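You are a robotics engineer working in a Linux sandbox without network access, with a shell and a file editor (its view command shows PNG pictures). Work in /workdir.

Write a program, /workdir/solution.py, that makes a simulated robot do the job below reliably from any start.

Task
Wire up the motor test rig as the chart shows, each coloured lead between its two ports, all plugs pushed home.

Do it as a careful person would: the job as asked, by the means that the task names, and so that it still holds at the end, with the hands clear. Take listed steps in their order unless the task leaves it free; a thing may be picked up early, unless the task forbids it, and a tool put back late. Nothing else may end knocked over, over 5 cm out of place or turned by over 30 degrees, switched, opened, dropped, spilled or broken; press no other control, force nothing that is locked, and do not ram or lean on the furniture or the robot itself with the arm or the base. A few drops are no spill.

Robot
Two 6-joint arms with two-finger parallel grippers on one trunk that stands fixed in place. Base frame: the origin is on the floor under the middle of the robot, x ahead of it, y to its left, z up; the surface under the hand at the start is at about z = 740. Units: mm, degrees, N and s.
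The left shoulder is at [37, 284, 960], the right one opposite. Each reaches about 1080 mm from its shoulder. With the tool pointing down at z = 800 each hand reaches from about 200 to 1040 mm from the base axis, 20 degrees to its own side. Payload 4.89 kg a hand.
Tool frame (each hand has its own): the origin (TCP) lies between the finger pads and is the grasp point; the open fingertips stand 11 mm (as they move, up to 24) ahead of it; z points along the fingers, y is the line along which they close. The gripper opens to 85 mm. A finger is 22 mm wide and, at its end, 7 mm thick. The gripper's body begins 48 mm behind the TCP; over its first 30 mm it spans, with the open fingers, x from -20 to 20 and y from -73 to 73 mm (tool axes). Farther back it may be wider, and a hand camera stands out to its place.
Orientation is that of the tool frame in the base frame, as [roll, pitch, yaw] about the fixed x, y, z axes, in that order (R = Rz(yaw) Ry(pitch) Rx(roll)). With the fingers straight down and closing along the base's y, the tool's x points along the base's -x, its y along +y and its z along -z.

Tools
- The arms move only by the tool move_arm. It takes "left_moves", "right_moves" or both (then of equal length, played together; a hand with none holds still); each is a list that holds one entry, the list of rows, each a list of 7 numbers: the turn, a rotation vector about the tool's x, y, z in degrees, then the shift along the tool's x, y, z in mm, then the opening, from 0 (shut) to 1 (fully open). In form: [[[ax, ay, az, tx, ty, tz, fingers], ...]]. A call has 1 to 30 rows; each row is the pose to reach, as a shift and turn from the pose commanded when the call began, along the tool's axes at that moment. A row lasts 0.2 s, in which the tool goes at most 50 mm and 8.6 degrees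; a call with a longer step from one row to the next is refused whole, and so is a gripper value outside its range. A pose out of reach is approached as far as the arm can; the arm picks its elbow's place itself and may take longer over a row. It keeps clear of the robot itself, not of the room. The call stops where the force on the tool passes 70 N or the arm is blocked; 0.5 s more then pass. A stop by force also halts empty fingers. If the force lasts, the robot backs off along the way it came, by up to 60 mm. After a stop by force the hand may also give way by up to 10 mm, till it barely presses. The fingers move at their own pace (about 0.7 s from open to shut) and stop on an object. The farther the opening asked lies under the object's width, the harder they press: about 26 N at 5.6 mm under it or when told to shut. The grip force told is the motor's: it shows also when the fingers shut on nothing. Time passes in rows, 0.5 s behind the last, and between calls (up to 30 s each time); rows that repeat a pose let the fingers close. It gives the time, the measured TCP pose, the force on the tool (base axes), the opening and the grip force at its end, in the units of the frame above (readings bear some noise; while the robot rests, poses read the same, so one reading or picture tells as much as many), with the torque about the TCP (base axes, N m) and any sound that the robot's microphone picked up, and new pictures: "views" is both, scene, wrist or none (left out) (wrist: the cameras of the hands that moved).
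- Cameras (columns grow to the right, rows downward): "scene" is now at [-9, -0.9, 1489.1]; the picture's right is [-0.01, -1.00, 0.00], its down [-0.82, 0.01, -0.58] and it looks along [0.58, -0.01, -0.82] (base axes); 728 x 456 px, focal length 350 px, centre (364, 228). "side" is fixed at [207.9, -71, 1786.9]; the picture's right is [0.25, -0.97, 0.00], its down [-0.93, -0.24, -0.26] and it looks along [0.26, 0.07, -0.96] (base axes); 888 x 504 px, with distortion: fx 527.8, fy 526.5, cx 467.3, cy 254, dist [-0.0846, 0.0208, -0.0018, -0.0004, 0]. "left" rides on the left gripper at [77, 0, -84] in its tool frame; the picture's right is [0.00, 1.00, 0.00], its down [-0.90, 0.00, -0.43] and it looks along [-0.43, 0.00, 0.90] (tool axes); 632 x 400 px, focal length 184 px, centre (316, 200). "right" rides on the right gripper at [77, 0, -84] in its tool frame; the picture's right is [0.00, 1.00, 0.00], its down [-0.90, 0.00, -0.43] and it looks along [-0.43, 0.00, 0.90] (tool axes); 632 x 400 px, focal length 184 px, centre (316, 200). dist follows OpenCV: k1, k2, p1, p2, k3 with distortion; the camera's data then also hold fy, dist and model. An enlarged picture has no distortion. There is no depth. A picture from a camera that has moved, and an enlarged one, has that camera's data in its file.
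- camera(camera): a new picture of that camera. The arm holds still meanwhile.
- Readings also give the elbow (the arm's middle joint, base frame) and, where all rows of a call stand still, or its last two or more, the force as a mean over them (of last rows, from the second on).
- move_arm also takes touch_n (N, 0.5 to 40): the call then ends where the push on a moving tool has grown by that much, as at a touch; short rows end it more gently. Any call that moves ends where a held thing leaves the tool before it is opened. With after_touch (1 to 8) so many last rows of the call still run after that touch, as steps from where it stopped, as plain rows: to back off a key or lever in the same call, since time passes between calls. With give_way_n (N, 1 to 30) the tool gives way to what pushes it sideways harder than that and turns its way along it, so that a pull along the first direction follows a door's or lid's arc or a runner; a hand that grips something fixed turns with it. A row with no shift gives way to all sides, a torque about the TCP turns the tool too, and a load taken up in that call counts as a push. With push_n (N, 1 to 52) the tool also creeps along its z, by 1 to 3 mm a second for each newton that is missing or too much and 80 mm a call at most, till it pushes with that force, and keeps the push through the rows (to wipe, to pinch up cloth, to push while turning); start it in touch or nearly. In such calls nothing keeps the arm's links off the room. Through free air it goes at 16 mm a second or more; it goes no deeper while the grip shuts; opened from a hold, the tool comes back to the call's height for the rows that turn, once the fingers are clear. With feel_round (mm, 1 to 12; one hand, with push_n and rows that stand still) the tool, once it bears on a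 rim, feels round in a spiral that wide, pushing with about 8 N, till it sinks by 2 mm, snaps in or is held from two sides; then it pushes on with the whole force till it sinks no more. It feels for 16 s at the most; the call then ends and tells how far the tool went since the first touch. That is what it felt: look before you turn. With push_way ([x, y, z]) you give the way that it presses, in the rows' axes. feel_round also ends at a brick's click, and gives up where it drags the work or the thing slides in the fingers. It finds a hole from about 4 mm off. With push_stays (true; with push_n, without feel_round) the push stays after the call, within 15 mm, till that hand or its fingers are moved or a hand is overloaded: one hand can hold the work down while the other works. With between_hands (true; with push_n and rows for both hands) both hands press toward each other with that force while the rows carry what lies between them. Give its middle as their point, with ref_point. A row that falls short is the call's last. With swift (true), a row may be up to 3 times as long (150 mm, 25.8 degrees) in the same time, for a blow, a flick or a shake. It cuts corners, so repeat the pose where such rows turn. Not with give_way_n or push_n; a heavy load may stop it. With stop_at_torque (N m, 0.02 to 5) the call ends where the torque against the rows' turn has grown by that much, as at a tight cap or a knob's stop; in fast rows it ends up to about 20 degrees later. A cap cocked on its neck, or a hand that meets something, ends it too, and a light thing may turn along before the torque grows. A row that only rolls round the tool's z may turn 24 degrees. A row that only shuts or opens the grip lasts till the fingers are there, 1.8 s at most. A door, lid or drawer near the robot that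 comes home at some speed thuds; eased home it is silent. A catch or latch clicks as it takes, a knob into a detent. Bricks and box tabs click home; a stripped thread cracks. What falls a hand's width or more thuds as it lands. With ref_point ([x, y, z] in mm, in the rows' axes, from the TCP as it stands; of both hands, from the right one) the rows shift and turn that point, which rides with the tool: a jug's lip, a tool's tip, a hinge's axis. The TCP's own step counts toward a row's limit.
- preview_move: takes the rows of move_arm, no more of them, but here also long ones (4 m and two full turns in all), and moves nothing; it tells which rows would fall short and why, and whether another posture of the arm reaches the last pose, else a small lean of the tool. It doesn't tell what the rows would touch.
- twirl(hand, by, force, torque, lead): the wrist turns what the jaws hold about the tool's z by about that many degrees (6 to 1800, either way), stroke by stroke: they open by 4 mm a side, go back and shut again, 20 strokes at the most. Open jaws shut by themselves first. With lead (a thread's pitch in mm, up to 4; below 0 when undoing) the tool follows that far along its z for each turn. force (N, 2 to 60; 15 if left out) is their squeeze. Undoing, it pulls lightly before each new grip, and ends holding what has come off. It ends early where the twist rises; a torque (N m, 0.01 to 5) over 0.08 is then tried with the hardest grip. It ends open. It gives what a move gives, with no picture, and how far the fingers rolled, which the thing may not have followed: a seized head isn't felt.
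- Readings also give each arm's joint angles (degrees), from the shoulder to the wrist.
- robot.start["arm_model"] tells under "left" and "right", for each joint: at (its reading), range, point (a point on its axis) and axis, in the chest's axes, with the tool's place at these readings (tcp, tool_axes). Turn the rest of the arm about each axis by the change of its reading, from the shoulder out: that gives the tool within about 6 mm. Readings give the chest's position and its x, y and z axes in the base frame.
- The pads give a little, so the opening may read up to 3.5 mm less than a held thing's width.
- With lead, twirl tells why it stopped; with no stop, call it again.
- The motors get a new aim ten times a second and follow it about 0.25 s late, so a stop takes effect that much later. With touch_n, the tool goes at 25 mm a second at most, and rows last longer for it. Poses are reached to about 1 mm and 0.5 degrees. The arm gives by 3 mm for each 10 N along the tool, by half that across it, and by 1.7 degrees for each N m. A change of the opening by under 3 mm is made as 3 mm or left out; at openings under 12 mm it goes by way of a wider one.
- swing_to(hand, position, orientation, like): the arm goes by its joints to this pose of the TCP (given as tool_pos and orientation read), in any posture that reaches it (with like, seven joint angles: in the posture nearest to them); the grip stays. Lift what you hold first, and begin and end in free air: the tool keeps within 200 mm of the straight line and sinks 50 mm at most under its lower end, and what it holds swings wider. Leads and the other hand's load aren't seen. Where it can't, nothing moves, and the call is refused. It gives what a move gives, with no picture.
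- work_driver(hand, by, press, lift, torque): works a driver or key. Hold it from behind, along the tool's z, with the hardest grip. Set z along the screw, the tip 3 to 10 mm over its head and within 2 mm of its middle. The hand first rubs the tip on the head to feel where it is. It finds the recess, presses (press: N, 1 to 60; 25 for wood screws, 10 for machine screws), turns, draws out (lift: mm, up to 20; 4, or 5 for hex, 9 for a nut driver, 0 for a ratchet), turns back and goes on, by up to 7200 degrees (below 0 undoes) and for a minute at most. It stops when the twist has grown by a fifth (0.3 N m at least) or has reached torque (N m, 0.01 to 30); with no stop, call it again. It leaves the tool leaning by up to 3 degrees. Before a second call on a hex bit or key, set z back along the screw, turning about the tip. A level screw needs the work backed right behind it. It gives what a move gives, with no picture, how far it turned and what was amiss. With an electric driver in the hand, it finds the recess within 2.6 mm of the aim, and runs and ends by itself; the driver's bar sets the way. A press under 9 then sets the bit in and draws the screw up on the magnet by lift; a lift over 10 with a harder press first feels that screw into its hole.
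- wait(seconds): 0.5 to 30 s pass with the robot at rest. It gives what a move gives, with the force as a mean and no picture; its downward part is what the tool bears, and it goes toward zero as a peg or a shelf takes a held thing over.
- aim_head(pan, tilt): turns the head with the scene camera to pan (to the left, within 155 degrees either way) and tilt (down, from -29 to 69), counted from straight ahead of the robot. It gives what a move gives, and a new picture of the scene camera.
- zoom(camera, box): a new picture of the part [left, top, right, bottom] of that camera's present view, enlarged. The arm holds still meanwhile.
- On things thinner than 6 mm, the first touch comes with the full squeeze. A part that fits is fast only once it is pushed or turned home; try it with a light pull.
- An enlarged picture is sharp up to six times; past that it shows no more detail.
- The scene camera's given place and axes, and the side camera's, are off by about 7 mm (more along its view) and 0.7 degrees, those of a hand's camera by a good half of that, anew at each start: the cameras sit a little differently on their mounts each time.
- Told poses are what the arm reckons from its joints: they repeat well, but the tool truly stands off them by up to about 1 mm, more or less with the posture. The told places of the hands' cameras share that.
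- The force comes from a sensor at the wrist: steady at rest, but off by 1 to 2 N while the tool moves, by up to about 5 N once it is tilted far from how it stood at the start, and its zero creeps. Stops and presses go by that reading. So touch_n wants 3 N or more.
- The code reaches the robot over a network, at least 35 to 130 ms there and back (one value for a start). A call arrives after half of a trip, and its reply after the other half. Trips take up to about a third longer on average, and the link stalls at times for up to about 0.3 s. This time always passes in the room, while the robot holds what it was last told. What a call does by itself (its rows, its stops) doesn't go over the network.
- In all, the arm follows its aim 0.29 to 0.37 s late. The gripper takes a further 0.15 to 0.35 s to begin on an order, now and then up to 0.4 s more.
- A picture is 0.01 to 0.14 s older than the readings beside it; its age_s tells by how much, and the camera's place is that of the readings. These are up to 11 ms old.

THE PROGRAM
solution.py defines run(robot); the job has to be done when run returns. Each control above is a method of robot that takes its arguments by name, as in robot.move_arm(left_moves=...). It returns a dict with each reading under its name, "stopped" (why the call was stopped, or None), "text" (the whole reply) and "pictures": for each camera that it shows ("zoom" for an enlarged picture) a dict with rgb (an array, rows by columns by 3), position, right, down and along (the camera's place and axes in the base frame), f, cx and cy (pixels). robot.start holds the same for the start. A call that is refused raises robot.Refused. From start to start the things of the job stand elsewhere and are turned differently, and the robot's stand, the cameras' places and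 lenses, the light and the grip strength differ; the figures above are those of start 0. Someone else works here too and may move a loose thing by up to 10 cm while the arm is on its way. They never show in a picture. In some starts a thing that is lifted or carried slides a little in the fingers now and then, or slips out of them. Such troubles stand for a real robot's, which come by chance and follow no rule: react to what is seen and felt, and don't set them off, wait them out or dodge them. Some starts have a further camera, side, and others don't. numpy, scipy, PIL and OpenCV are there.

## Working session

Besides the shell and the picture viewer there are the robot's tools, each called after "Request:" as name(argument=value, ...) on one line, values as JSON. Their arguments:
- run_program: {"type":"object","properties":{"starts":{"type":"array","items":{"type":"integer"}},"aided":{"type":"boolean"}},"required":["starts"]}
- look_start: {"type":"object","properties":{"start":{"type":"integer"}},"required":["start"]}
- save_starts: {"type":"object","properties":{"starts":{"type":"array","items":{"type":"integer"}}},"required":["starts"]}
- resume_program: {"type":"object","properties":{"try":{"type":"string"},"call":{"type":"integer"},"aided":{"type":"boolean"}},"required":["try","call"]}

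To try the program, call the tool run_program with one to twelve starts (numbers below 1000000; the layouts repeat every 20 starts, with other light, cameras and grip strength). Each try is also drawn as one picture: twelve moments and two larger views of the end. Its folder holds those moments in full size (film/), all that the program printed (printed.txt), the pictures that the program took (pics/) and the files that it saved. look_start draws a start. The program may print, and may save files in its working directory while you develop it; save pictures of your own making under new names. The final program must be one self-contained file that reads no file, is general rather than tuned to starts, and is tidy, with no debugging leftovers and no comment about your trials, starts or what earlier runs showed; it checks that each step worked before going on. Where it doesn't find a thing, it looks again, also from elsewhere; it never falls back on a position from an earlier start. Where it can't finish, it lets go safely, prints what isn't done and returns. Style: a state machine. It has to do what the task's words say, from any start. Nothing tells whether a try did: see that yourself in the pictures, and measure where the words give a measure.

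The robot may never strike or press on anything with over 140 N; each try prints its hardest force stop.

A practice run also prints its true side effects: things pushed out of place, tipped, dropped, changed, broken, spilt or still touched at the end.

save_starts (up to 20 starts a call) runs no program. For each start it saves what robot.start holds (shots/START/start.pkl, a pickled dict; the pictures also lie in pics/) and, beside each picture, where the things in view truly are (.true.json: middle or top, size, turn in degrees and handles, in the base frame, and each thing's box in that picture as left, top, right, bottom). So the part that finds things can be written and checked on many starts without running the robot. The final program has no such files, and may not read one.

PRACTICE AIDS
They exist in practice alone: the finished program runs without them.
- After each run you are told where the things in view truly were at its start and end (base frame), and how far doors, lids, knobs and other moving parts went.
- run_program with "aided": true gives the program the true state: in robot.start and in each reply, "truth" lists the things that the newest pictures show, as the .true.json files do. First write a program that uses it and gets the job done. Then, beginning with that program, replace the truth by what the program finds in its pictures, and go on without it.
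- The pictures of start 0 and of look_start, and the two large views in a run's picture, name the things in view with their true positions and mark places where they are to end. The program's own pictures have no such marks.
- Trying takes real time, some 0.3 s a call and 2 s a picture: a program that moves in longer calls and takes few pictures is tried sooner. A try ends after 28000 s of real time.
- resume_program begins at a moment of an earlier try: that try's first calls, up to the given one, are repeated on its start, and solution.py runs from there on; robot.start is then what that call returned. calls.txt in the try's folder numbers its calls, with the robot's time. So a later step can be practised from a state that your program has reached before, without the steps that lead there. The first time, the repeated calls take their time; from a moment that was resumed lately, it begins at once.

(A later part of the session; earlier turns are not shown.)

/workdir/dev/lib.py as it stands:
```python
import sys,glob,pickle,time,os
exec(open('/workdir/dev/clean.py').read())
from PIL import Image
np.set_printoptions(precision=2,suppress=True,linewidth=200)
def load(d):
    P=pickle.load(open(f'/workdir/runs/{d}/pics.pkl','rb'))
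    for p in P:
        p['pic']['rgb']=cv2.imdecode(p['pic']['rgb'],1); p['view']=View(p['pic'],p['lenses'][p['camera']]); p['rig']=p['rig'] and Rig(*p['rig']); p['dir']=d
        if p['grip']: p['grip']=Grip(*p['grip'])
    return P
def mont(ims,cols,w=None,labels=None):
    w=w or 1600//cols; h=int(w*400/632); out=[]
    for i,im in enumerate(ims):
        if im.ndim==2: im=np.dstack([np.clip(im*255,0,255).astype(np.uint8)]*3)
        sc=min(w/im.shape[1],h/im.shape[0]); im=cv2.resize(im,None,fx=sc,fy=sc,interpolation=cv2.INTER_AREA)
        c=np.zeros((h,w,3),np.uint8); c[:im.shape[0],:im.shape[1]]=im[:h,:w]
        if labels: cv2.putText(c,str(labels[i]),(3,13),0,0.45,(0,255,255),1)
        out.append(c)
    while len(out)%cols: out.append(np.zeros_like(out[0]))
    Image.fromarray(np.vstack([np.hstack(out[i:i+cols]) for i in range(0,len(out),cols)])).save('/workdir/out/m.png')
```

```bash
cd /workdir && cat dev/p3_arm.py dev/tail.py dev/build.sh
```

```text
# ---------------------------------------------------------------- the arms

class Setback(Exception):
    """A step did not work out."""


class Arm:
    """One arm, moved by poses in the base frame."""

    def __init__(self, robot, side):
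        self.robot, self.side = robot, side
        self.sign = 1.0 if side == "left" else -1.0
        self.reading = robot.start
        self.pose = self.measured
        self.opening = min(self.width, FULL_OPENING)
        self.rest_pose = pose_at((380, 350 * self.sign, 1180), 0, 0)

    @property
    def measured(self):
        turn = Rotation.from_euler("xyz", self.reading[f"{self.side}_orientation"], degrees=True)
        roll, pitch, heading = Rotation.from_matrix(turn.as_matrix() @ FINGERS_DOWN).as_euler("xyz", degrees=True)
        return np.array([*self.reading[f"{self.side}_tool_pos"], heading, -pitch, roll])

    @property
    def width(self):
        return self.reading[f"{self.side}_gripper_width"]

    @property
    def loaded(self):
        return np.linalg.norm(self.reading[f"{self.side}_contact_force"]) > 5

    @property
    def holds_something(self):
        return self.opening == 0 and self.width > 2

    @property
    def holds_barrel(self):
        return self.opening == 0 and abs(self.width - 2 * BARREL_RADIUS - 0.5) < 1.6

    @property
    def heard_snap(self):
        return any("snap" in line for line in self.reading["text"].splitlines() if "heard" in line)

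    def stretch(self, point):
        """How far the point is from this arm's first joint, over the floor."""
        return np.hypot(point[0] - 60, point[1] - 420 * self.sign)

    def play(self, path, **options):
        """Run one call through the poses; True if nothing ended it early."""
        axes = tool_axes(self.pose)
        rows = [[*Rotation.from_matrix(axes.T @ tool_axes(pose)).as_rotvec(degrees=True),
                 *axes.T @ (pose[:3] - self.pose[:3]), self.opening / FULL_OPENING] for pose in path]
        self.reading = self.robot.move_arm(**{f"{self.side}_moves": [np.array(rows).tolist()]},
                                           views="none", **options)
        arrived = not self.reading["stopped"] and np.abs(self.measured - path[-1]).max() < 15
        # Under a load the arm gives, and only then does its aim differ from its reading.
        self.pose = path[-1] if arrived and self.loaded and "push_n" not in options else self.measured
        return arrived

    def attempt(self, *poses, speed=220.0, rest=0, **options):
        """Go in straight lines through the poses; True if the hand got there."""
        path = [self.pose]
        for pose in poses:
            start, change = path[-1], pose - path[-1]
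            rows = max(np.linalg.norm(change[:3]) / (speed * ROW_TIME), np.abs(change[3:]).sum() / 8)
            path += list(np.linspace(start, pose, int(rows) + 2)[1:])
        path = path[1:] + path[-1:] * rest
        return all(self.play(path[first:first + 30], **options) for first in range(0, len(path), 30))

    def move(self, *poses, **options):
        if not self.attempt(*poses, **options):
            raise Setback(f"the {self.side} arm stopped short ({self.reading['stopped']})")

    def fingers(self, opening):
        self.opening = opening
        self.attempt(rest=4)

    def ease(self):
        """Stop pressing on whatever the hand bears on."""
        if np.abs(self.pose - self.measured).max() > 0.5:
            self.attempt(self.measured, speed=20)

    def feel(self, way, reach):
        """Press along `way` and feel round for the hole."""
        self.play([self.pose] * 3, push_n=12, feel_round=reach,
                  push_way=(tool_axes(self.pose).T @ way).tolist())

    def at_height(self, z):
        return moved(self.pose, UP * max(z - self.pose[2], 0))

    def travel(self, pose):
        """Go to the pose by way of the free air over the rig."""
        self.move(self.at_height(SAFE_Z), moved(pose, UP * max(SAFE_Z - pose[2], 0)), pose)

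    def park(self):
        if np.abs(self.pose - self.rest_pose).max() > 3:
            self.travel(self.rest_pose)


# ---------------------------------------------------------------- planning

def hand_points(opening):
    """Points over the gripper and its camera, in tool axes."""
    half = opening / 2
    levels = ((0, 11, half + 7), (8, 11, half + 14), (22, 13, half + 14), (37, 14, half + 16),
              (45, 14, half + 29), (56, 20, half + 32), (72, 20, 58), (93, 38, 66), (112, 38, 66),
              (150, 45, 45))
    body = [combinations(span(x, x), span(y, 9), [FINGER_TIP - height]) for height, x, y in levels]
    return np.concatenate(body + [HAND_CAMERA + combinations(*[(-22, 0, 22)] * 3)])


def clearance(rig, seated, pose, opening):
    """The room between the hand, coming straight down to the pose, and the rig with its plugs."""
    points = np.stack(rig.local(pose[:3] + hand_points(opening) @ tool_axes(pose).T), -1)
    boxes = np.array([(-RIG_HALF, -RIG_DEPTH, 0, RIG_HALF, 0, RIG_TOP),
                      (-RIG_HALF, -RIG_DEPTH, 0, RIG_HALF, -15, RIG_PEAK)]
                     + [(PORT_S[port] - 7, 0, 0, PORT_S[port] + 7, 40, PORT_Z + 7) for port in seated])
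    outside = np.maximum(boxes[:, None, :3] - points, points - boxes[:, None, 3:])
    return np.linalg.norm(np.maximum(outside, 0), axis=2).min()


@dataclass
class Grasp:
    """A rough grasp, by the neck, by the pin or from the front, only serves to lay the plug out better."""
    plug: Plug
    pose: np.ndarray
    opening: float
    rough: bool
    cost: float


# Where to pinch: (along the plug, turn of the hand, opening, cost).
HOLDS = ((-GRIP_BACK, 0, 26, 0.0), (-29, 0, 20, 1.2), (28, 0, 20, 1.3), (0, 180, 26, 2.0))
# How to set the jaws there: (more opening, shift aside, skew, cost).
JAWS = ((0, 0, 0, 0.0), (-6, 0, 0, 0.08), (-3, 2.5, 0, 0.08), (-3, -2.5, 0, 0.08),
        (2, 0, 12, 0.15), (2, 0, -12, 0.15), (6, 0, 24, 0.3), (6, 0, -24, 0.3))


def plan_grasp(view, rig, seated, plug, failed, least_lean):
    """The way to take a lying plug that keeps the fingers clearest of all else, or None."""
    frame = np.array([plug.axis, direction(plug.heading + 90), UP])
    own = (view.shadow(plug.centre + combinations((-16, 16), (-7.5, 7.5), (-5, 6)) @ frame)
           | view.shadow(plug.centre + combinations((-46, 31), (-4.5, 4.5), (-5, 4)) @ frame))
    clutter = (np.max(list(view.masks.values()), 0) * view.off_rig(rig) * (1 - own)).astype(np.float32)
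    grasps = []
    for hold, jaws, lean in itertools.product(HOLDS, JAWS, {least_lean, max(least_lean, 27.0)}):
        (along, turn, opening, hold_cost), (wider, aside, skew, jaw_cost) = hold, jaws
        opening += wider
        heading = wrap(plug.heading + turn + skew)
        pinch = plug.centre + np.array([along, aside, 0]) @ frame
        axes = tool_axes(pose_at(pinch, heading, lean))
        lowest = FINGER_TIP * axes[2, 2] - FINGER_HALF * abs(axes[2, 0])
        rise = TABLE_Z + TIP_CLEARANCE - lowest - LYING_Z
        pose = pose_at(pinch + axes[:, 2] * rise / axes[2, 2], heading, lean)
        room = clearance(rig, seated, pose, opening)
        if room < 3 or abs(heading) > MAX_HEADING:
            continue
        swept = combinations(span(FINGER_HALF + 1, 1.5), span(opening / 2 + FINGER_THICK + 0.5, 1), [0])
        crowded = view.sample(clutter, pinch + swept @ np.array([direction(heading), direction(heading + 90), UP]))
        under_fingers = crowded[np.abs(swept[:, 1]) > opening / 2].mean()
        cost = (hold_cost + jaw_cost + 0.2 * (lean > least_lean) + 0.06 * max(8 - room, 0)
                + 5 * crowded.mean() + 1.2 * ramp(under_fingers, 0.02, 0.16)
                + sum(0.7 for place in failed if np.linalg.norm(place - pose[:3]) < 12))
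        grasps.append(Grasp(plug, pose, opening, hold_cost > 0, cost))
    return min(grasps, key=lambda grasp: grasp.cost, default=None)


def free_spot(view, rig, colour, wanted, allowed):
    """The allowed spot (s, d) nearest `wanted` that has bare table enough for a lead."""
    bare = (np.linalg.norm(view.tint, axis=2) < 0.16) & (view.grey > 0.45 * np.median(view.grey))
    bare = cv2.morphologyEx(bare.astype(np.uint8), cv2.MORPH_CLOSE, np.ones((3, 3)))
    own = cv2.dilate((view.masks[colour] > 0.3).astype(np.uint8), np.ones((7, 7)))
    taken = 1 - np.maximum(bare, own * view.off_rig(rig)).astype(np.float32)
    patch = combinations(span(100, 2.5), 30 + span(80, 2.5))

    def cost(spot):
        points = rig.point(*(spot + patch).T, TABLE_Z)
        return (np.mean(view.sample(taken, points) + ~view.covers(points))
                + 1e-4 * np.linalg.norm((spot - wanted) * [1, 2]) + (not allowed(*spot)))

    return min(combinations(np.arange(-340, 461, 20.0), np.arange(80, 161, 20.0)), key=cost)


# ================================================================ development only
import pickle, traceback
from PIL import Image
np.set_printoptions(precision=1, suppress=True, linewidth=200)
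_log = open("log.txt", "w"); _pics = []
def log(*a): print(*a, file=_log, flush=True)
class _Spy:
    def __init__(s, robot): s.r = robot; s.start = robot.start; s.Refused = robot.Refused; s.n = 0; s.w = None; s.truth = None
    def __getattr__(s, name):
        def call(**kw):
            r = getattr(s.r, name)(**kw); s.n += 1
            if name == "move_arm":
                h = "left" if "left_moves" in kw else "right"; arm = s.w.arms[h == "right"]
                p = np.array(r[h + "_tool_pos"]); loc = np.array(s.w.rig.local(p)) if s.w.rig else p
                extra = [l[:150] for l in r["text"].split("\n") if not l.startswith(("left", "right", "time", "chest", "head", "truth"))]
                log(f"  #{s.n} t={r['time']} {h[0]} n={len(kw[h+'_moves'][0])}", {k: v for k, v in kw.items() if k in ("touch_n", "push_n", "feel_round")} or "", loc,
                    "F", r[h + "_contact_force"], "w", r[h + "_gripper_width"], r[h + "_grasp_force"], r["stopped"] or "", extra or "")
            if name == "zoom":
                w = s.w; pic = dict(r["pictures"]["zoom"]); s.truth = r.get("truth")
                arm = None if kw["camera"] == "scene" else w.arms[kw["camera"] == "right"]
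                ok, jpg = cv2.imencode(".png", pic["rgb"]); pic["rgb"] = jpg
                _pics.append(dict(n=s.n, state=w._state, camera=kw["camera"], pic=pic, truth=s.truth, lenses=dict(w.lenses), rig=w.rig and (w.rig.x, w.rig.y, w.rig.heading),
                                  pose=arm and arm.measured, seated=dict(w.seated), colour=w.job and w.job.colour, port=w.job and w.job.port, grip=w.grip and (w.grip.offset, w.grip.lean)))
                log(f"  #{s.n} zoom {kw['camera']}")
            return r
        return call
def _wrap(name):
    f = getattr(Wiring, name)
    def g(self):
        self._state = name; log(name.upper())
        try: r = f(self)
        except Setback as e:
            log("SETBACK", e); raise
        if name == "look":
            log("   rig", np.array([self.rig.x, self.rig.y, self.rig.heading]), *[f"{c[0]}({self.rig.local(p.centre)[0]:.0f},{self.rig.local(p.centre)[1]:.0f},{p.heading-self.rig.heading:.0f}|{p.score:.2f})" for c in COLOURS for p in self.loose.get(c, [])])
        if name == "plan" and self.job: log("   job", self.job.colour, self.job.port, self.job.spot, "fly" * bool(self.job.fly), self.job.plug and np.array(self.rig.local(self.job.plug.centre)))
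        if name in ("grasp", "inspect") and self.grip: log("   grip", self.grip.offset, round(self.grip.lean, 1))
        if name == "align": log("   hole off", np.array(self.rig.local(self.hole)) - [PORT_S[self.job.port], 0, PORT_Z])
        return r
    setattr(Wiring, name, g)
for _s in State:
    if hasattr(Wiring, _s.name.lower()): _wrap(_s.name.lower())
_push = Wiring.push
def _p(self, *a):
    r = _push(self, *a); log("   push", a, "depth %.1f" % self.pin_depth(), "snap" * bool(r)); return r
Wiring.push = _p
_fit_held = fit_held
def fit_held(*a):
    r = _fit_held(*a); log("   held", r[0].offset, "%.1f score %.2f" % (r[0].lean, r[1])); return r
_plan_grasp = plan_grasp
def plan_grasp(*a):
    r = _plan_grasp(*a); log("   grasp?", r and (r.opening, r.pose[3:5] - [r.plug.heading, 0], 'rough'*r.rough, round(float(r.cost), 2), round(r.plug.score, 2))); return r
_fit_seated = fit_seated; _seats = []
def fit_seated(*a):
    r = _fit_seated(*a); _seats.append("%.1f|%.2f" % r)
    if len(_seats) == 10: log("   seats", *_seats); _seats.clear()
    return r
def run(robot):
    spy = _Spy(robot); w = spy.w = Wiring(spy); w._state = None
    try: w.run()
    except Exception: traceback.print_exc(file=_log); traceback.print_exc()
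    pickle.dump(_pics, open("pics.pkl", "wb"))
#!/bin/sh
cd /workdir; cat dev/p1_geom.py dev/p2_see.py dev/p3_arm.py dev/p4_run.py > dev/clean.py
if [ "$1" = clean ]; then cp dev/clean.py solution.py; else cat dev/clean.py dev/tail.py $1 > solution.py; fi
python -m py_compile solution.py && wc -l dev/clean.py
```

```bash
cd /workdir && cat dev/p4_run.py
```

```text
# ---------------------------------------------------------------- the job

class State(Enum):
    SURVEY = auto()
    CALIBRATE = auto()
    LOOK = auto()
    CHECK = auto()
    PLAN = auto()
    SEARCH = auto()
    GRASP = auto()
    UNPLUG = auto()
    CARRY = auto()
    INSPECT = auto()
    ALIGN = auto()
    INSERT = auto()
    PRESS = auto()
    LAY = auto()
    RECOVER = auto()
    DONE = auto()


@dataclass
class Job:
    """Take a plug to a port or, with no port, lay it on the table at `spot` (s, d)."""
    colour: str
    plug: Plug = None
    port: int = None
    spot: tuple = None
    fly: bool = False
    run_in: float = 90.0
    turn: float = 0.0


class Wiring:
    """The state machine.  Each state is the method of its name and returns the next state."""

    def __init__(self, robot):
        self.robot = robot
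        self.arms = [Arm(robot, "left"), Arm(robot, "right")]
        self.lenses = {camera: np.zeros(6) for camera in ("scene", "left", "right")}
        self.head = self.rig = self.chart = self.band = self.table = None
        self.job = self.grip = self.hole = None
        self.loose = {}         # colour: the plugs that lie on the table
        self.seated = {}        # port: how far its plug stands out
        self.home = set()       # the ports whose plugs were felt or heard to go home
        self.failed = []        # where grasps have failed
        self.leans = {}         # colour: the lean that suits a plug whose cord holds its nose up
        self.tries = Counter()

    def run(self):
        state = State.SURVEY
        while state is not State.DONE:
            try:
                state = getattr(self, state.name.lower())()
            except (Setback, self.robot.Refused) as trouble:
                print(f"{state.name}: {trouble}")
                state = State.RECOVER if self.may_try("setback", MAX_SETBACKS) else State.DONE
        self.finish()

    def may_try(self, what, limit):
        self.tries[what] += 1
        return self.tries[what] <= limit

    # ------------------------------------------------------------ pictures

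    def zoom(self, camera, box):
        picture = self.robot.zoom(camera=camera, box=list(box))["pictures"]["zoom"]
        return View(picture, self.lenses[camera])

    def head_view(self, points):
        return self.zoom("scene", self.head.frame(points))

    def table_view(self):
        return self.head_view(self.rig.box((-390, 550), (-60, 250), [TABLE_Z]))

    def hand_view(self, arm, eye, heading, lean, box):
        """Put the arm's camera at `eye` and take a picture."""
        pose = pose_at(eye, heading, lean)
        pose = moved(pose, -tool_axes(pose) @ HAND_CAMERA)
        if np.linalg.norm(pose[:3] - arm.pose[:3]) > 250:
            arm.travel(pose)
        else:
            arm.move(pose)
        return self.zoom(arm.side, box)

    def further_views(self):
        """Closer views of the table, first from the head and then from the hands."""
        for s in (0, 400, -300):
            yield self.head_view(self.rig.box((s - 230, s + 230), (-40, 300), [TABLE_Z]))
        for s in (0, 330, -280):
            eye = self.rig.point(s, 300, TABLE_Z + 330)
            yield self.hand_view(self.take_arm(eye), eye, self.rig.heading, 0, (136, 60, 496, 288))

    def sighting(self, camera, view, rig, reach):
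        """The ports that the view shows, in the form that `adjust` takes."""
        spots = spot_ports(view, rig, range(len(PORT_S)), reach)
        if len(spots) < 3:
            raise Setback(f"the {camera} camera does not see the ports")
        return camera, view.picture, list(spots), view.pixel(np.array(list(spots.values())))

    # ------------------------------------------------------------ choices

    def open_ports(self, colour):
        """The lead's ports that have no plug yet, the right one first."""
        return [port for port in self.chart[colour][::-1] if port not in self.seated]

    def waiting(self):
        """The leads still to be wired, from the right."""
        order = sorted(COLOURS, key=lambda colour: -self.chart[colour][1])
        return [colour for colour in order if self.open_ports(colour) and self.tries[colour] <= MAX_JOBS_A_LEAD]

    def colour_for(self, port):
        return next(colour for colour in COLOURS if port in self.chart[colour])

    def loop_span(self, colour):
        """The stretch of the panel in front of which the wired lead will hang."""
        left, right = PORT_S[list(self.chart[colour])]
        return right - 8, left + 25

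    def in_loop(self, plug, colour):
        s, d, _ = self.rig.local(plug.centre)
        low, high = self.loop_span(colour)
        return low < s < high and d < 185

    def covered(self, colour, points):
        """Which of the points on the table the lead lies on."""
        return self.table.sample(self.table.masks[colour], points) > 0.5

    def leads_on(self, points, where, but):
        """The unwired leads, save one, that lie on the chosen ones of these points (2 mm apart)."""
        return [colour for colour in self.waiting() if colour != but and len(self.open_ports(colour)) == 2
                and np.sum(self.covered(colour, points) & where) > 10]

    def grasp_for(self, plug, view):
        return plan_grasp(view, self.rig, self.seated, plug, self.failed, self.leans.get(plug.colour, LEAN))

    def best_grasp(self, colour):
        """The easiest grasp of the lead's loose plugs, of the right-hand one for choice."""
        grasps = [self.grasp_for(plug, self.table) for plug in self.loose[colour]]
        return min(filter(None, grasps), default=None,
                   key=lambda grasp: grasp.cost + 0.004 * self.rig.local(grasp.plug.centre)[0])

    def port_job(self, plug):
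        """Wire the plug, flying the lead unless it can be dragged in from the left over open table."""
        ports = self.open_ports(plug.colour)
        if len(ports) == 1:
            return Job(plug.colour, plug, port=ports[0])
        places = [self.rig.local(other.centre)[0] for other in self.loose[plug.colour]]
        if min(places) < max(PORT_S[[ports[0], *self.seated]]) + 70:
            return Job(plug.colour, plug, port=ports[0], fly=True)
        table = self.rig.point(np.arange(max(places) + 150, PORT_S[ports[0]], -2)[None],
                               np.arange(50, 260, 2)[:, None], TABLE_Z)
        swept = np.logical_or.accumulate(self.covered(plug.colour, table), axis=1)
        return Job(plug.colour, plug, port=ports[0], fly=bool(self.leads_on(table, swept, plug.colour)))

    def aside_job(self, plug, wanted_s, run_in):
        """Lay the plug on open table, where the leads that are wired earlier will not cover it."""
        colour, ports = plug.colour, self.open_ports(plug.colour)
        if len(ports) == 1:
            return Job(colour, plug, spot=(PORT_S[ports[0]] + 45, 120))
        spans = [self.loop_span(other) for other in itertools.takewhile(lambda c: c != colour, self.waiting())]

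        def allowed(s, d):
            ends = plug.centre, self.rig.point(s, d, 0)
            return (any(max(map(arm.stretch, ends)) < REACH for arm in self.arms)
                    and not any(low - 80 < s < high + 80 for low, high in spans))

        s, d = free_spot(self.table, self.rig, colour, (wanted_s, 110), allowed)
        mate = sum((other.centre - plug.centre) @ direction(plug.heading + 90) for other in self.loose[colour])
        side = 1.0 if mate >= 0 else -1.0
        return Job(colour, plug, spot=(s - 60 * side, d), fly=True, run_in=run_in * side)

    def clearing_job(self, colours):
        """Move one of these leads out of the way, the last to be wired first."""
        for colour in colours[::-1]:
            grasp = self.best_grasp(colour)
            if grasp and self.may_try(("aside", colour), 5):
                return self.aside_job(grasp.plug, PORT_S[self.chart[colour][1]] + 260, run_in=60)
        return None

    def take_arm(self, *points):
        """Choose the arm that is handier for the points, and park the other."""
        self.arm, other = sorted(self.arms, key=lambda arm: max(map(arm.stretch, points)))
        other.park()
        return self.arm

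    # ------------------------------------------------------------ handling

    def park(self):
        for arm in self.arms:
            arm.park()

    def holding(self, s, d, z):
        """The pose that holds the plug level at this place."""
        return self.grip.pose(self.rig.point(s, d, z), self.rig.heading + self.job.turn)

    def aloft(self, s, d):
        """The pose in which the lead hangs free over this place, or as near it as the arm reaches."""
        poses = [self.holding(s + shift * self.arm.sign, d, FLYING_Z) for shift in range(0, 300, 10)]
        return next((pose for pose in poses if self.arm.stretch(pose) < FLYING_REACH), poses[-1])

    def bear(self, *poses, **options):
        """Move with the plug, and make sure that it is still held."""
        self.arm.move(*poses, **options)
        if not self.arm.holds_something:
            raise Setback(f"the {self.job.colour} plug slipped out of the fingers")

    def pin_depth(self):
        """How far the pin's tip is past the panel, by the arm's own reading."""
        return (self.grip.centre(self.arm.measured) - self.hole) @ self.rig.inward + PIN_TIP

    def push(self, depth, force):
        """Push on toward that depth of the pin, or until the force is met; True at a snap."""
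        shift = (depth - self.pin_depth()) * self.rig.inward
        self.arm.attempt(moved(self.arm.pose, shift), speed=10, touch_n=force)
        return self.arm.heard_snap

    def let_go(self, retreat=0.0):
        arm = self.arm
        arm.ease()
        arm.fingers(max(arm.opening, 22))
        self.grip = None
        arm.move(moved(arm.pose, 25 * UP - retreat * self.rig.inward),
                 moved(arm.pose, HOVER * UP - 2 * retreat * self.rig.inward), speed=80)

    def take_seated(self, port):
        """Grip the barrel of the plug that is in the port."""
        self.hole = self.rig.port(port)
        arm = self.take_arm(self.hole)
        sine, cosine = np.sin(np.radians(LEAN)), np.cos(np.radians(LEAN))
        self.grip = Grip(np.array([-GRIP_BACK * cosine, 0, 19 + GRIP_BACK * sine]), LEAN)
        pose = self.grip.pose(self.hole - (BARREL_HALF + self.seated[port]) * self.rig.inward, self.rig.heading)
        arm.opening = 23
        arm.travel(moved(pose, HOVER * UP - 10 * self.rig.inward))
        arm.move(moved(pose, 20 * UP), speed=80)
        arm.move(pose, speed=20, touch_n=8)
        arm.fingers(0)
        if not arm.holds_barrel:
            raise Setback(f"the fingers missed the plug in port {port + 1}")

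    # ------------------------------------------------------------ states

    def survey(self):
        """Find the rig and read the chart, from another angle at each try."""
        if not self.may_try("survey", MAX_SURVEYS):
            return State.DONE
        self.park()
        pan, tilt = HEAD_ANGLES[(self.tries["survey"] - 1) % len(HEAD_ANGLES)]
        self.head = View(self.robot.aim_head(pan=pan, tilt=tilt)["pictures"]["scene"], np.zeros(6))
        ahead = Rig(650, 12 * pan, 0)
        view = self.head_view(ahead.box((-480, 480), (-200, 250), [TABLE_Z]))
        self.rig = find_port_row(view, ahead, (250, 250), 30)
        if self.rig is None:
            raise Setback("the rig is not in sight")
        view = self.head_view(self.rig.box((-380, 380), (-130, -330), (TABLE_Z + 90, TABLE_Z + 300)))
        self.chart = read_chart(view, self.rig)
        if self.chart is None:
            raise Setback("the chart could not be read")
        return State.CALIBRATE

    def calibrate(self):
        """Measure the rig's place and the cameras' mounting errors on the row of ports."""
        sightings = []
        for arm in self.arms:
            for turn, lean, height, back in ((35, 30, 150, 180), (-35, 30, 150, 180), (0, 12, 205, 150)):
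                heading = self.rig.heading + turn
                eye = self.rig.point(60 * arm.sign, 0, PORT_Z + height) - back * direction(heading)
                view = self.hand_view(arm, eye, heading, lean, (126, 20, 506, 260))
                rough = find_port_row(view, self.rig, (35, 45), 3) if turn > 0 else None
                sightings.append(self.sighting(arm.side, view, rough or self.rig, 10))
                self.lenses, self.rig, misfit = adjust(sightings, self.lenses, self.rig, (4, 0.5))
                if misfit > 1.0:
                    raise Setback("the pictures disagree about the ports")
            arm.park()
        view = self.table_view()
        sighting = self.sighting("scene", view, find_port_row(view, self.rig, (40, 50), 3) or self.rig, 8)
        self.lenses, _, _ = adjust([sighting], self.lenses, self.rig, (8, 0.8), move_rig=False)
        self.band = lettering(View(view.picture, self.lenses["scene"]), self.rig)
        return State.LOOK

    def look(self):
        """See where the rig stands and where the loose plugs lie."""
        self.park()
        self.table = self.table_view()
        self.rig = follow_rig(self.table, self.rig, self.band) or self.rig
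        self.loose = {colour: find_plugs(self.table, self.rig, colour)[:2] for colour in COLOURS}
        return State.CHECK

    def check(self):
        """See which plugs are in their ports, and whether one of them needs another push."""
        view = self.head_view(self.rig.box((-RIG_HALF, RIG_HALF), (0, 70), [PORT_Z]))
        ports = range(len(PORT_S))
        empty = spot_ports(view, self.rig, ports, 3)
        for port in ports:
            gap, score = fit_seated(view, self.rig, port, self.colour_for(port))
            if score > 0.6:
                self.seated[port] = max(gap, 0.0)
            elif port in empty:
                self.seated.pop(port, None)
            if self.seated.get(port, np.inf) > HOME_GAP:
                self.home.discard(port)
        for port in self.seated:
            if port not in self.home and self.may_try(("press", port), MAX_PRESSES):
                self.job = Job(self.colour_for(port), port=port)
                return State.PRESS
        return State.PLAN

    def plan(self):
        """Choose the next plug to move, and where to."""
        waiting = self.waiting()
        if not waiting:
            return State.DONE
        colour = waiting[0]
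        started = len(self.open_ports(colour)) == 1
        grasp = self.best_grasp(colour)
        in_the_way = [other for other in waiting[1:]
                      if not started and any(self.in_loop(plug, colour) for plug in self.loose[other])]
        if grasp and grasp.cost > 0.6:
            around = grasp.plug.centre + combinations(span(26, 2), span(26, 2), [-3])
            in_the_way += self.leads_on(around, True, colour)
        self.job = self.clearing_job(in_the_way)
        if self.job:
            return State.GRASP
        self.tries[colour] += 1
        self.job = Job(colour)
        if started and self.tries[colour] % JOBS_BEFORE_UNPLUGGING == 0:
            return State.UNPLUG
        if grasp is None or grasp.cost > MAX_COST:
            return State.SEARCH
        self.job = self.port_job(grasp.plug)
        return State.GRASP

    def search(self):
        """Look closer for a plug that can be taken; failing that, free the lead by its other plug."""
        colour = self.job.colour
        plugged = len(self.open_ports(colour)) == 1
        for view in self.further_views():
            self.table = view
            self.loose[colour] = find_plugs(view, self.rig, colour)[:2]
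            grasp = self.best_grasp(colour)
            if grasp and (grasp.cost <= MAX_COST or not plugged):
                self.job = self.port_job(grasp.plug)
                return State.GRASP
        self.tries[colour] += 3
        if not plugged:
            raise Setback(f"no {colour} plug can be taken")
        return State.UNPLUG

    def grasp(self):
        """Look at the plug from just over it, then go down and take it."""
        job, plug = self.job, self.job.plug
        goal = self.rig.point(*job.spot, LYING_Z) if job.port is None else self.rig.port(job.port)
        arm = self.take_arm(plug.centre, goal)
        grasp = self.grasp_for(plug, self.table)
        arm.opening = grasp.opening
        arm.travel(moved(grasp.pose, HOVER * UP))
        for _ in range(4):
            view = self.zoom(arm.side, (166, 70, 466, 260))
            seen = find_plugs(view, self.rig, job.colour, near=plug.centre)
            plug = min(seen, key=lambda other: np.linalg.norm(other.centre - plug.centre), default=None)
            refined = plug and self.grasp_for(plug, view)
            if not refined or np.linalg.norm(plug.centre - job.plug.centre) > 25:
                self.failed.append(grasp.pose[:3])
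                raise Setback(f"the {job.colour} plug does not lie as it was seen")
            grasp, hover = refined, moved(refined.pose, HOVER * UP)
            settled = np.abs(hover - arm.pose).max() < 8
            arm.opening = grasp.opening
            arm.move(hover, speed=80)
            if settled:
                break
        self.failed.append(grasp.pose[:3])
        arm.move(moved(grasp.pose, 22 * UP), speed=80)
        arm.attempt(grasp.pose, speed=20, touch_n=6)
        if arm.measured[2] > grasp.pose[2] + 3:
            if clearance(self.rig, self.seated, arm.pose, arm.opening + 26) > 3:
                arm.opening += 26       # a finger that opens on a thing rolls it out of the way
                arm.attempt(moved(arm.pose, -3 * UP), speed=5, touch_n=10)
            raise Setback("the fingers came down on something")
        arm.fingers(0)
        if not (arm.holds_something if grasp.rough else arm.holds_barrel):
            raise Setback(f"the fingers shut to {arm.width} mm, not on the plug")
        self.failed.clear()
        offset = tool_axes(arm.measured).T @ (plug.centre - arm.measured[:3])
        self.grip = Grip(offset * [1, 0, 1], grasp.pose[4])
        if grasp.rough:
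            self.job = self.aside_job(plug, self.rig.local(plug.centre)[0], run_in=110)
            if abs(wrap(plug.heading - grasp.pose[3])) > 90:
                self.job.turn = -100 * np.sign(wrap(plug.heading - self.rig.heading))
        return State.CARRY

    def unplug(self):
        """Pull the lead's seated plug, to fly the lead clear and wire it anew."""
        job = self.job
        job.port = next(port for port in self.chart[job.colour] if port in self.seated)
        self.take_seated(job.port)
        self.home.discard(job.port)
        self.bear(moved(self.arm.pose, -30 * self.rig.inward), speed=15)
        del self.seated[job.port]
        self.job = Job(job.colour, port=self.chart[job.colour][1], fly=True)
        return State.CARRY

    def carry(self):
        """Lift the plug and bring it near its goal, dragging the lead or flying it over the others."""
        arm, job = self.arm, self.job
        s, d, _ = self.rig.local(self.grip.centre(arm.pose))
        goal_s, goal_d = job.spot if job.port is None else (PORT_S[job.port] + 50, 110)
        clear = moved(arm.pose, 15 * UP)
        if job.fly:
            self.bear(clear, moved(clear, 130 * UP - 15 * self.rig.inward), self.aloft(s, 105), speed=130)
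            self.bear(self.aloft(goal_s + job.run_in, goal_d), speed=100, rest=4)
        else:
            self.bear(clear, self.holding(s, max(d, 75), LYING_Z + 90), speed=110)
        self.bear(self.holding(goal_s, goal_d, LYING_Z + 90), speed=100)
        return State.LAY if job.port is None else State.INSPECT

    def inspect(self):
        """See how the plug lies in the fingers, and whether it can go home so."""
        arm, job = self.arm, self.job
        pose = self.holding(PORT_S[job.port] + 50, 125, LYING_Z + 45)
        self.bear(pose_at(pose[:3], pose[3]), speed=100)
        grip, score = fit_held(self.zoom(arm.side, (246, 180, 386, 270)), job.colour, arm.measured, self.grip)
        if score < 0.63:
            if self.may_try(("unsure", job.port), 3):
                raise Setback(f"the {job.colour} plug has shifted in the fingers")
            return State.ALIGN
        nose_up, self.grip = self.grip.lean - grip.lean, grip
        if grip.lean > 40 or clearance(self.rig, (), self.holding(PORT_S[job.port], BARREL_HALF, PORT_Z), 14) < 2:
            self.leans[job.colour] = LEAN + np.clip(nose_up, 0, 20)
            raise Setback(f"the {job.colour} plug sits askew in the fingers")
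        return State.ALIGN

    def align(self):
        """See where the port is from just in front of it."""
        arm, job = self.arm, self.job
        for aside in (30, -30):
            self.bear(self.holding(PORT_S[job.port] + aside, 47, PORT_Z + 80), speed=100)
            view = self.zoom(arm.side, (216, 150, 416, 276))
            for spot in spot_ports(view, self.rig, [job.port], 6).values():
                self.hole = view.eye + (spot - view.eye) * (PORT_Z - view.eye[2]) / (spot[2] - view.eye[2])
                return State.INSERT
        raise Setback(f"port {job.port + 1} is not where it was")

    def insert(self):
        """Set the pin in the port, feeling for the hole if need be, and push the plug home."""
        arm, job = self.arm, self.job
        ready = self.grip.pose(self.hole - (PIN_TIP + 7) * self.rig.inward, self.rig.heading)
        self.bear(moved(ready, 30 * UP - 5 * self.rig.inward), ready, speed=60)
        self.bear(ready)
        snapped = self.push(9, 10)
        if not snapped and self.pin_depth() < 4:
            touched = self.pin_depth()
            arm.feel(self.rig.inward, 6)
            snapped = arm.heard_snap
            if not snapped and self.pin_depth() < touched + 3:
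                raise Setback(f"the {job.colour} plug did not find its port")
        if not (snapped or self.push(PIN_LENGTH + 6, 24) or self.push(PIN_LENGTH + 13, 30)):
            raise Setback(f"the {job.colour} plug did not snap home")
        self.seated[job.port] = 0.0
        self.home.add(job.port)
        self.leans.pop(job.colour, None)
        self.let_go(retreat=5)
        return State.LOOK

    def press(self):
        """Take a plug in its port anew and push it home."""
        port = self.job.port
        self.take_seated(port)
        if self.push(PIN_LENGTH + 13, 30) or self.seated[port] <= HOME_GAP:
            self.home.add(port)
        self.let_go(retreat=5)
        return State.LOOK

    def lay(self):
        """Put the plug down on the table and let go."""
        arm = self.arm
        height = self.grip.centre(arm.pose)[2] - LYING_Z
        arm.attempt(moved(arm.pose, (18 - height) * UP), speed=80)
        arm.attempt(moved(arm.pose, -17 * UP), speed=20, touch_n=5)
        self.let_go()
        return State.LOOK

    def recover(self):
        """Put down what the hand carries, get clear, and look anew."""
        if self.band is None:
            return State.SURVEY
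        arm = self.arm
        if self.grip and arm.holds_something and self.job.port not in self.seated:
            s, d, z = self.rig.local(self.grip.centre(arm.measured))
            arm.attempt(moved(arm.measured, min(d - 65, 0) * self.rig.inward), speed=30)
            if self.job.port is not None:
                arm.attempt(self.holding(s + 30, 130, max(z, PORT_Z + 20)), speed=80)
            return State.LAY
        if arm.pose[2] < SAFE_Z or arm.opening == 0:
            self.let_go()
        return State.LOOK

    def finish(self):
        """Leave the hands empty and clear, and tell what is not done."""
        try:
            if self.recover() is State.LAY:
                self.lay()
            self.park()
        except (Setback, self.robot.Refused) as trouble:
            print(f"The hands could not be parked: {trouble}")
        undone = [colour for colour in COLOURS if not (self.chart and self.home >= set(self.chart[colour]))]
        print(f"Not done: the {', '.join(undone)} lead." if undone else "All five leads are wired and pushed home.")


def run(robot):
    Wiring(robot).run()
```

```bash
cd /workdir && sh dev/build.sh && tail -5 solution.py && cat dev/story.sh dev/sum.py
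```

```text
1215 dev/clean.py
def run(robot):
    spy = _Spy(robot); w = spy.w = Wiring(spy); w._state = None
    try: w.run()
    except Exception: traceback.print_exc(file=_log); traceback.print_exc()
    pickle.dump(_pics, open("pics.pkl", "wb"))
grep -v "^  #" /workdir/runs/$1/log.txt | grep -E "  rig|job|SETB|^(LAY|PRESS|UNPLUG|SEARCH)|held" | sed 's/array//; s/np.float64//g; s/|0\.[0-9]*//g; s/rig \[[^]]*\]//' | cut -c1-170
# end state from the truth of the last picture (aided runs)
exec(open('/workdir/dev/lib.py').read())
CH={'yellow':(0,2),'red':(1,4),'green':(3,6),'blue':(5,8),'white':(7,9)}
for d in sys.argv[1:]:
    p=pickle.load(open(f'/workdir/runs/{d}/pics.pkl','rb'))[-1]; rig=Rig(*p['rig']); out={}
    for t in p['truth']:
        if t['name'].endswith('plug'):
            s,dd,z=rig.local(np.array(t['centre'])); k=min(CH[t['name'].split()[0]],key=lambda k:abs(PORT_S[k]-s))
            out[k]=f"{s-PORT_S[k]:.0f},{dd:.1f},{z:.0f},{t['tilt']}"
    print(d,*[out.get(k) for k in range(10)])
```

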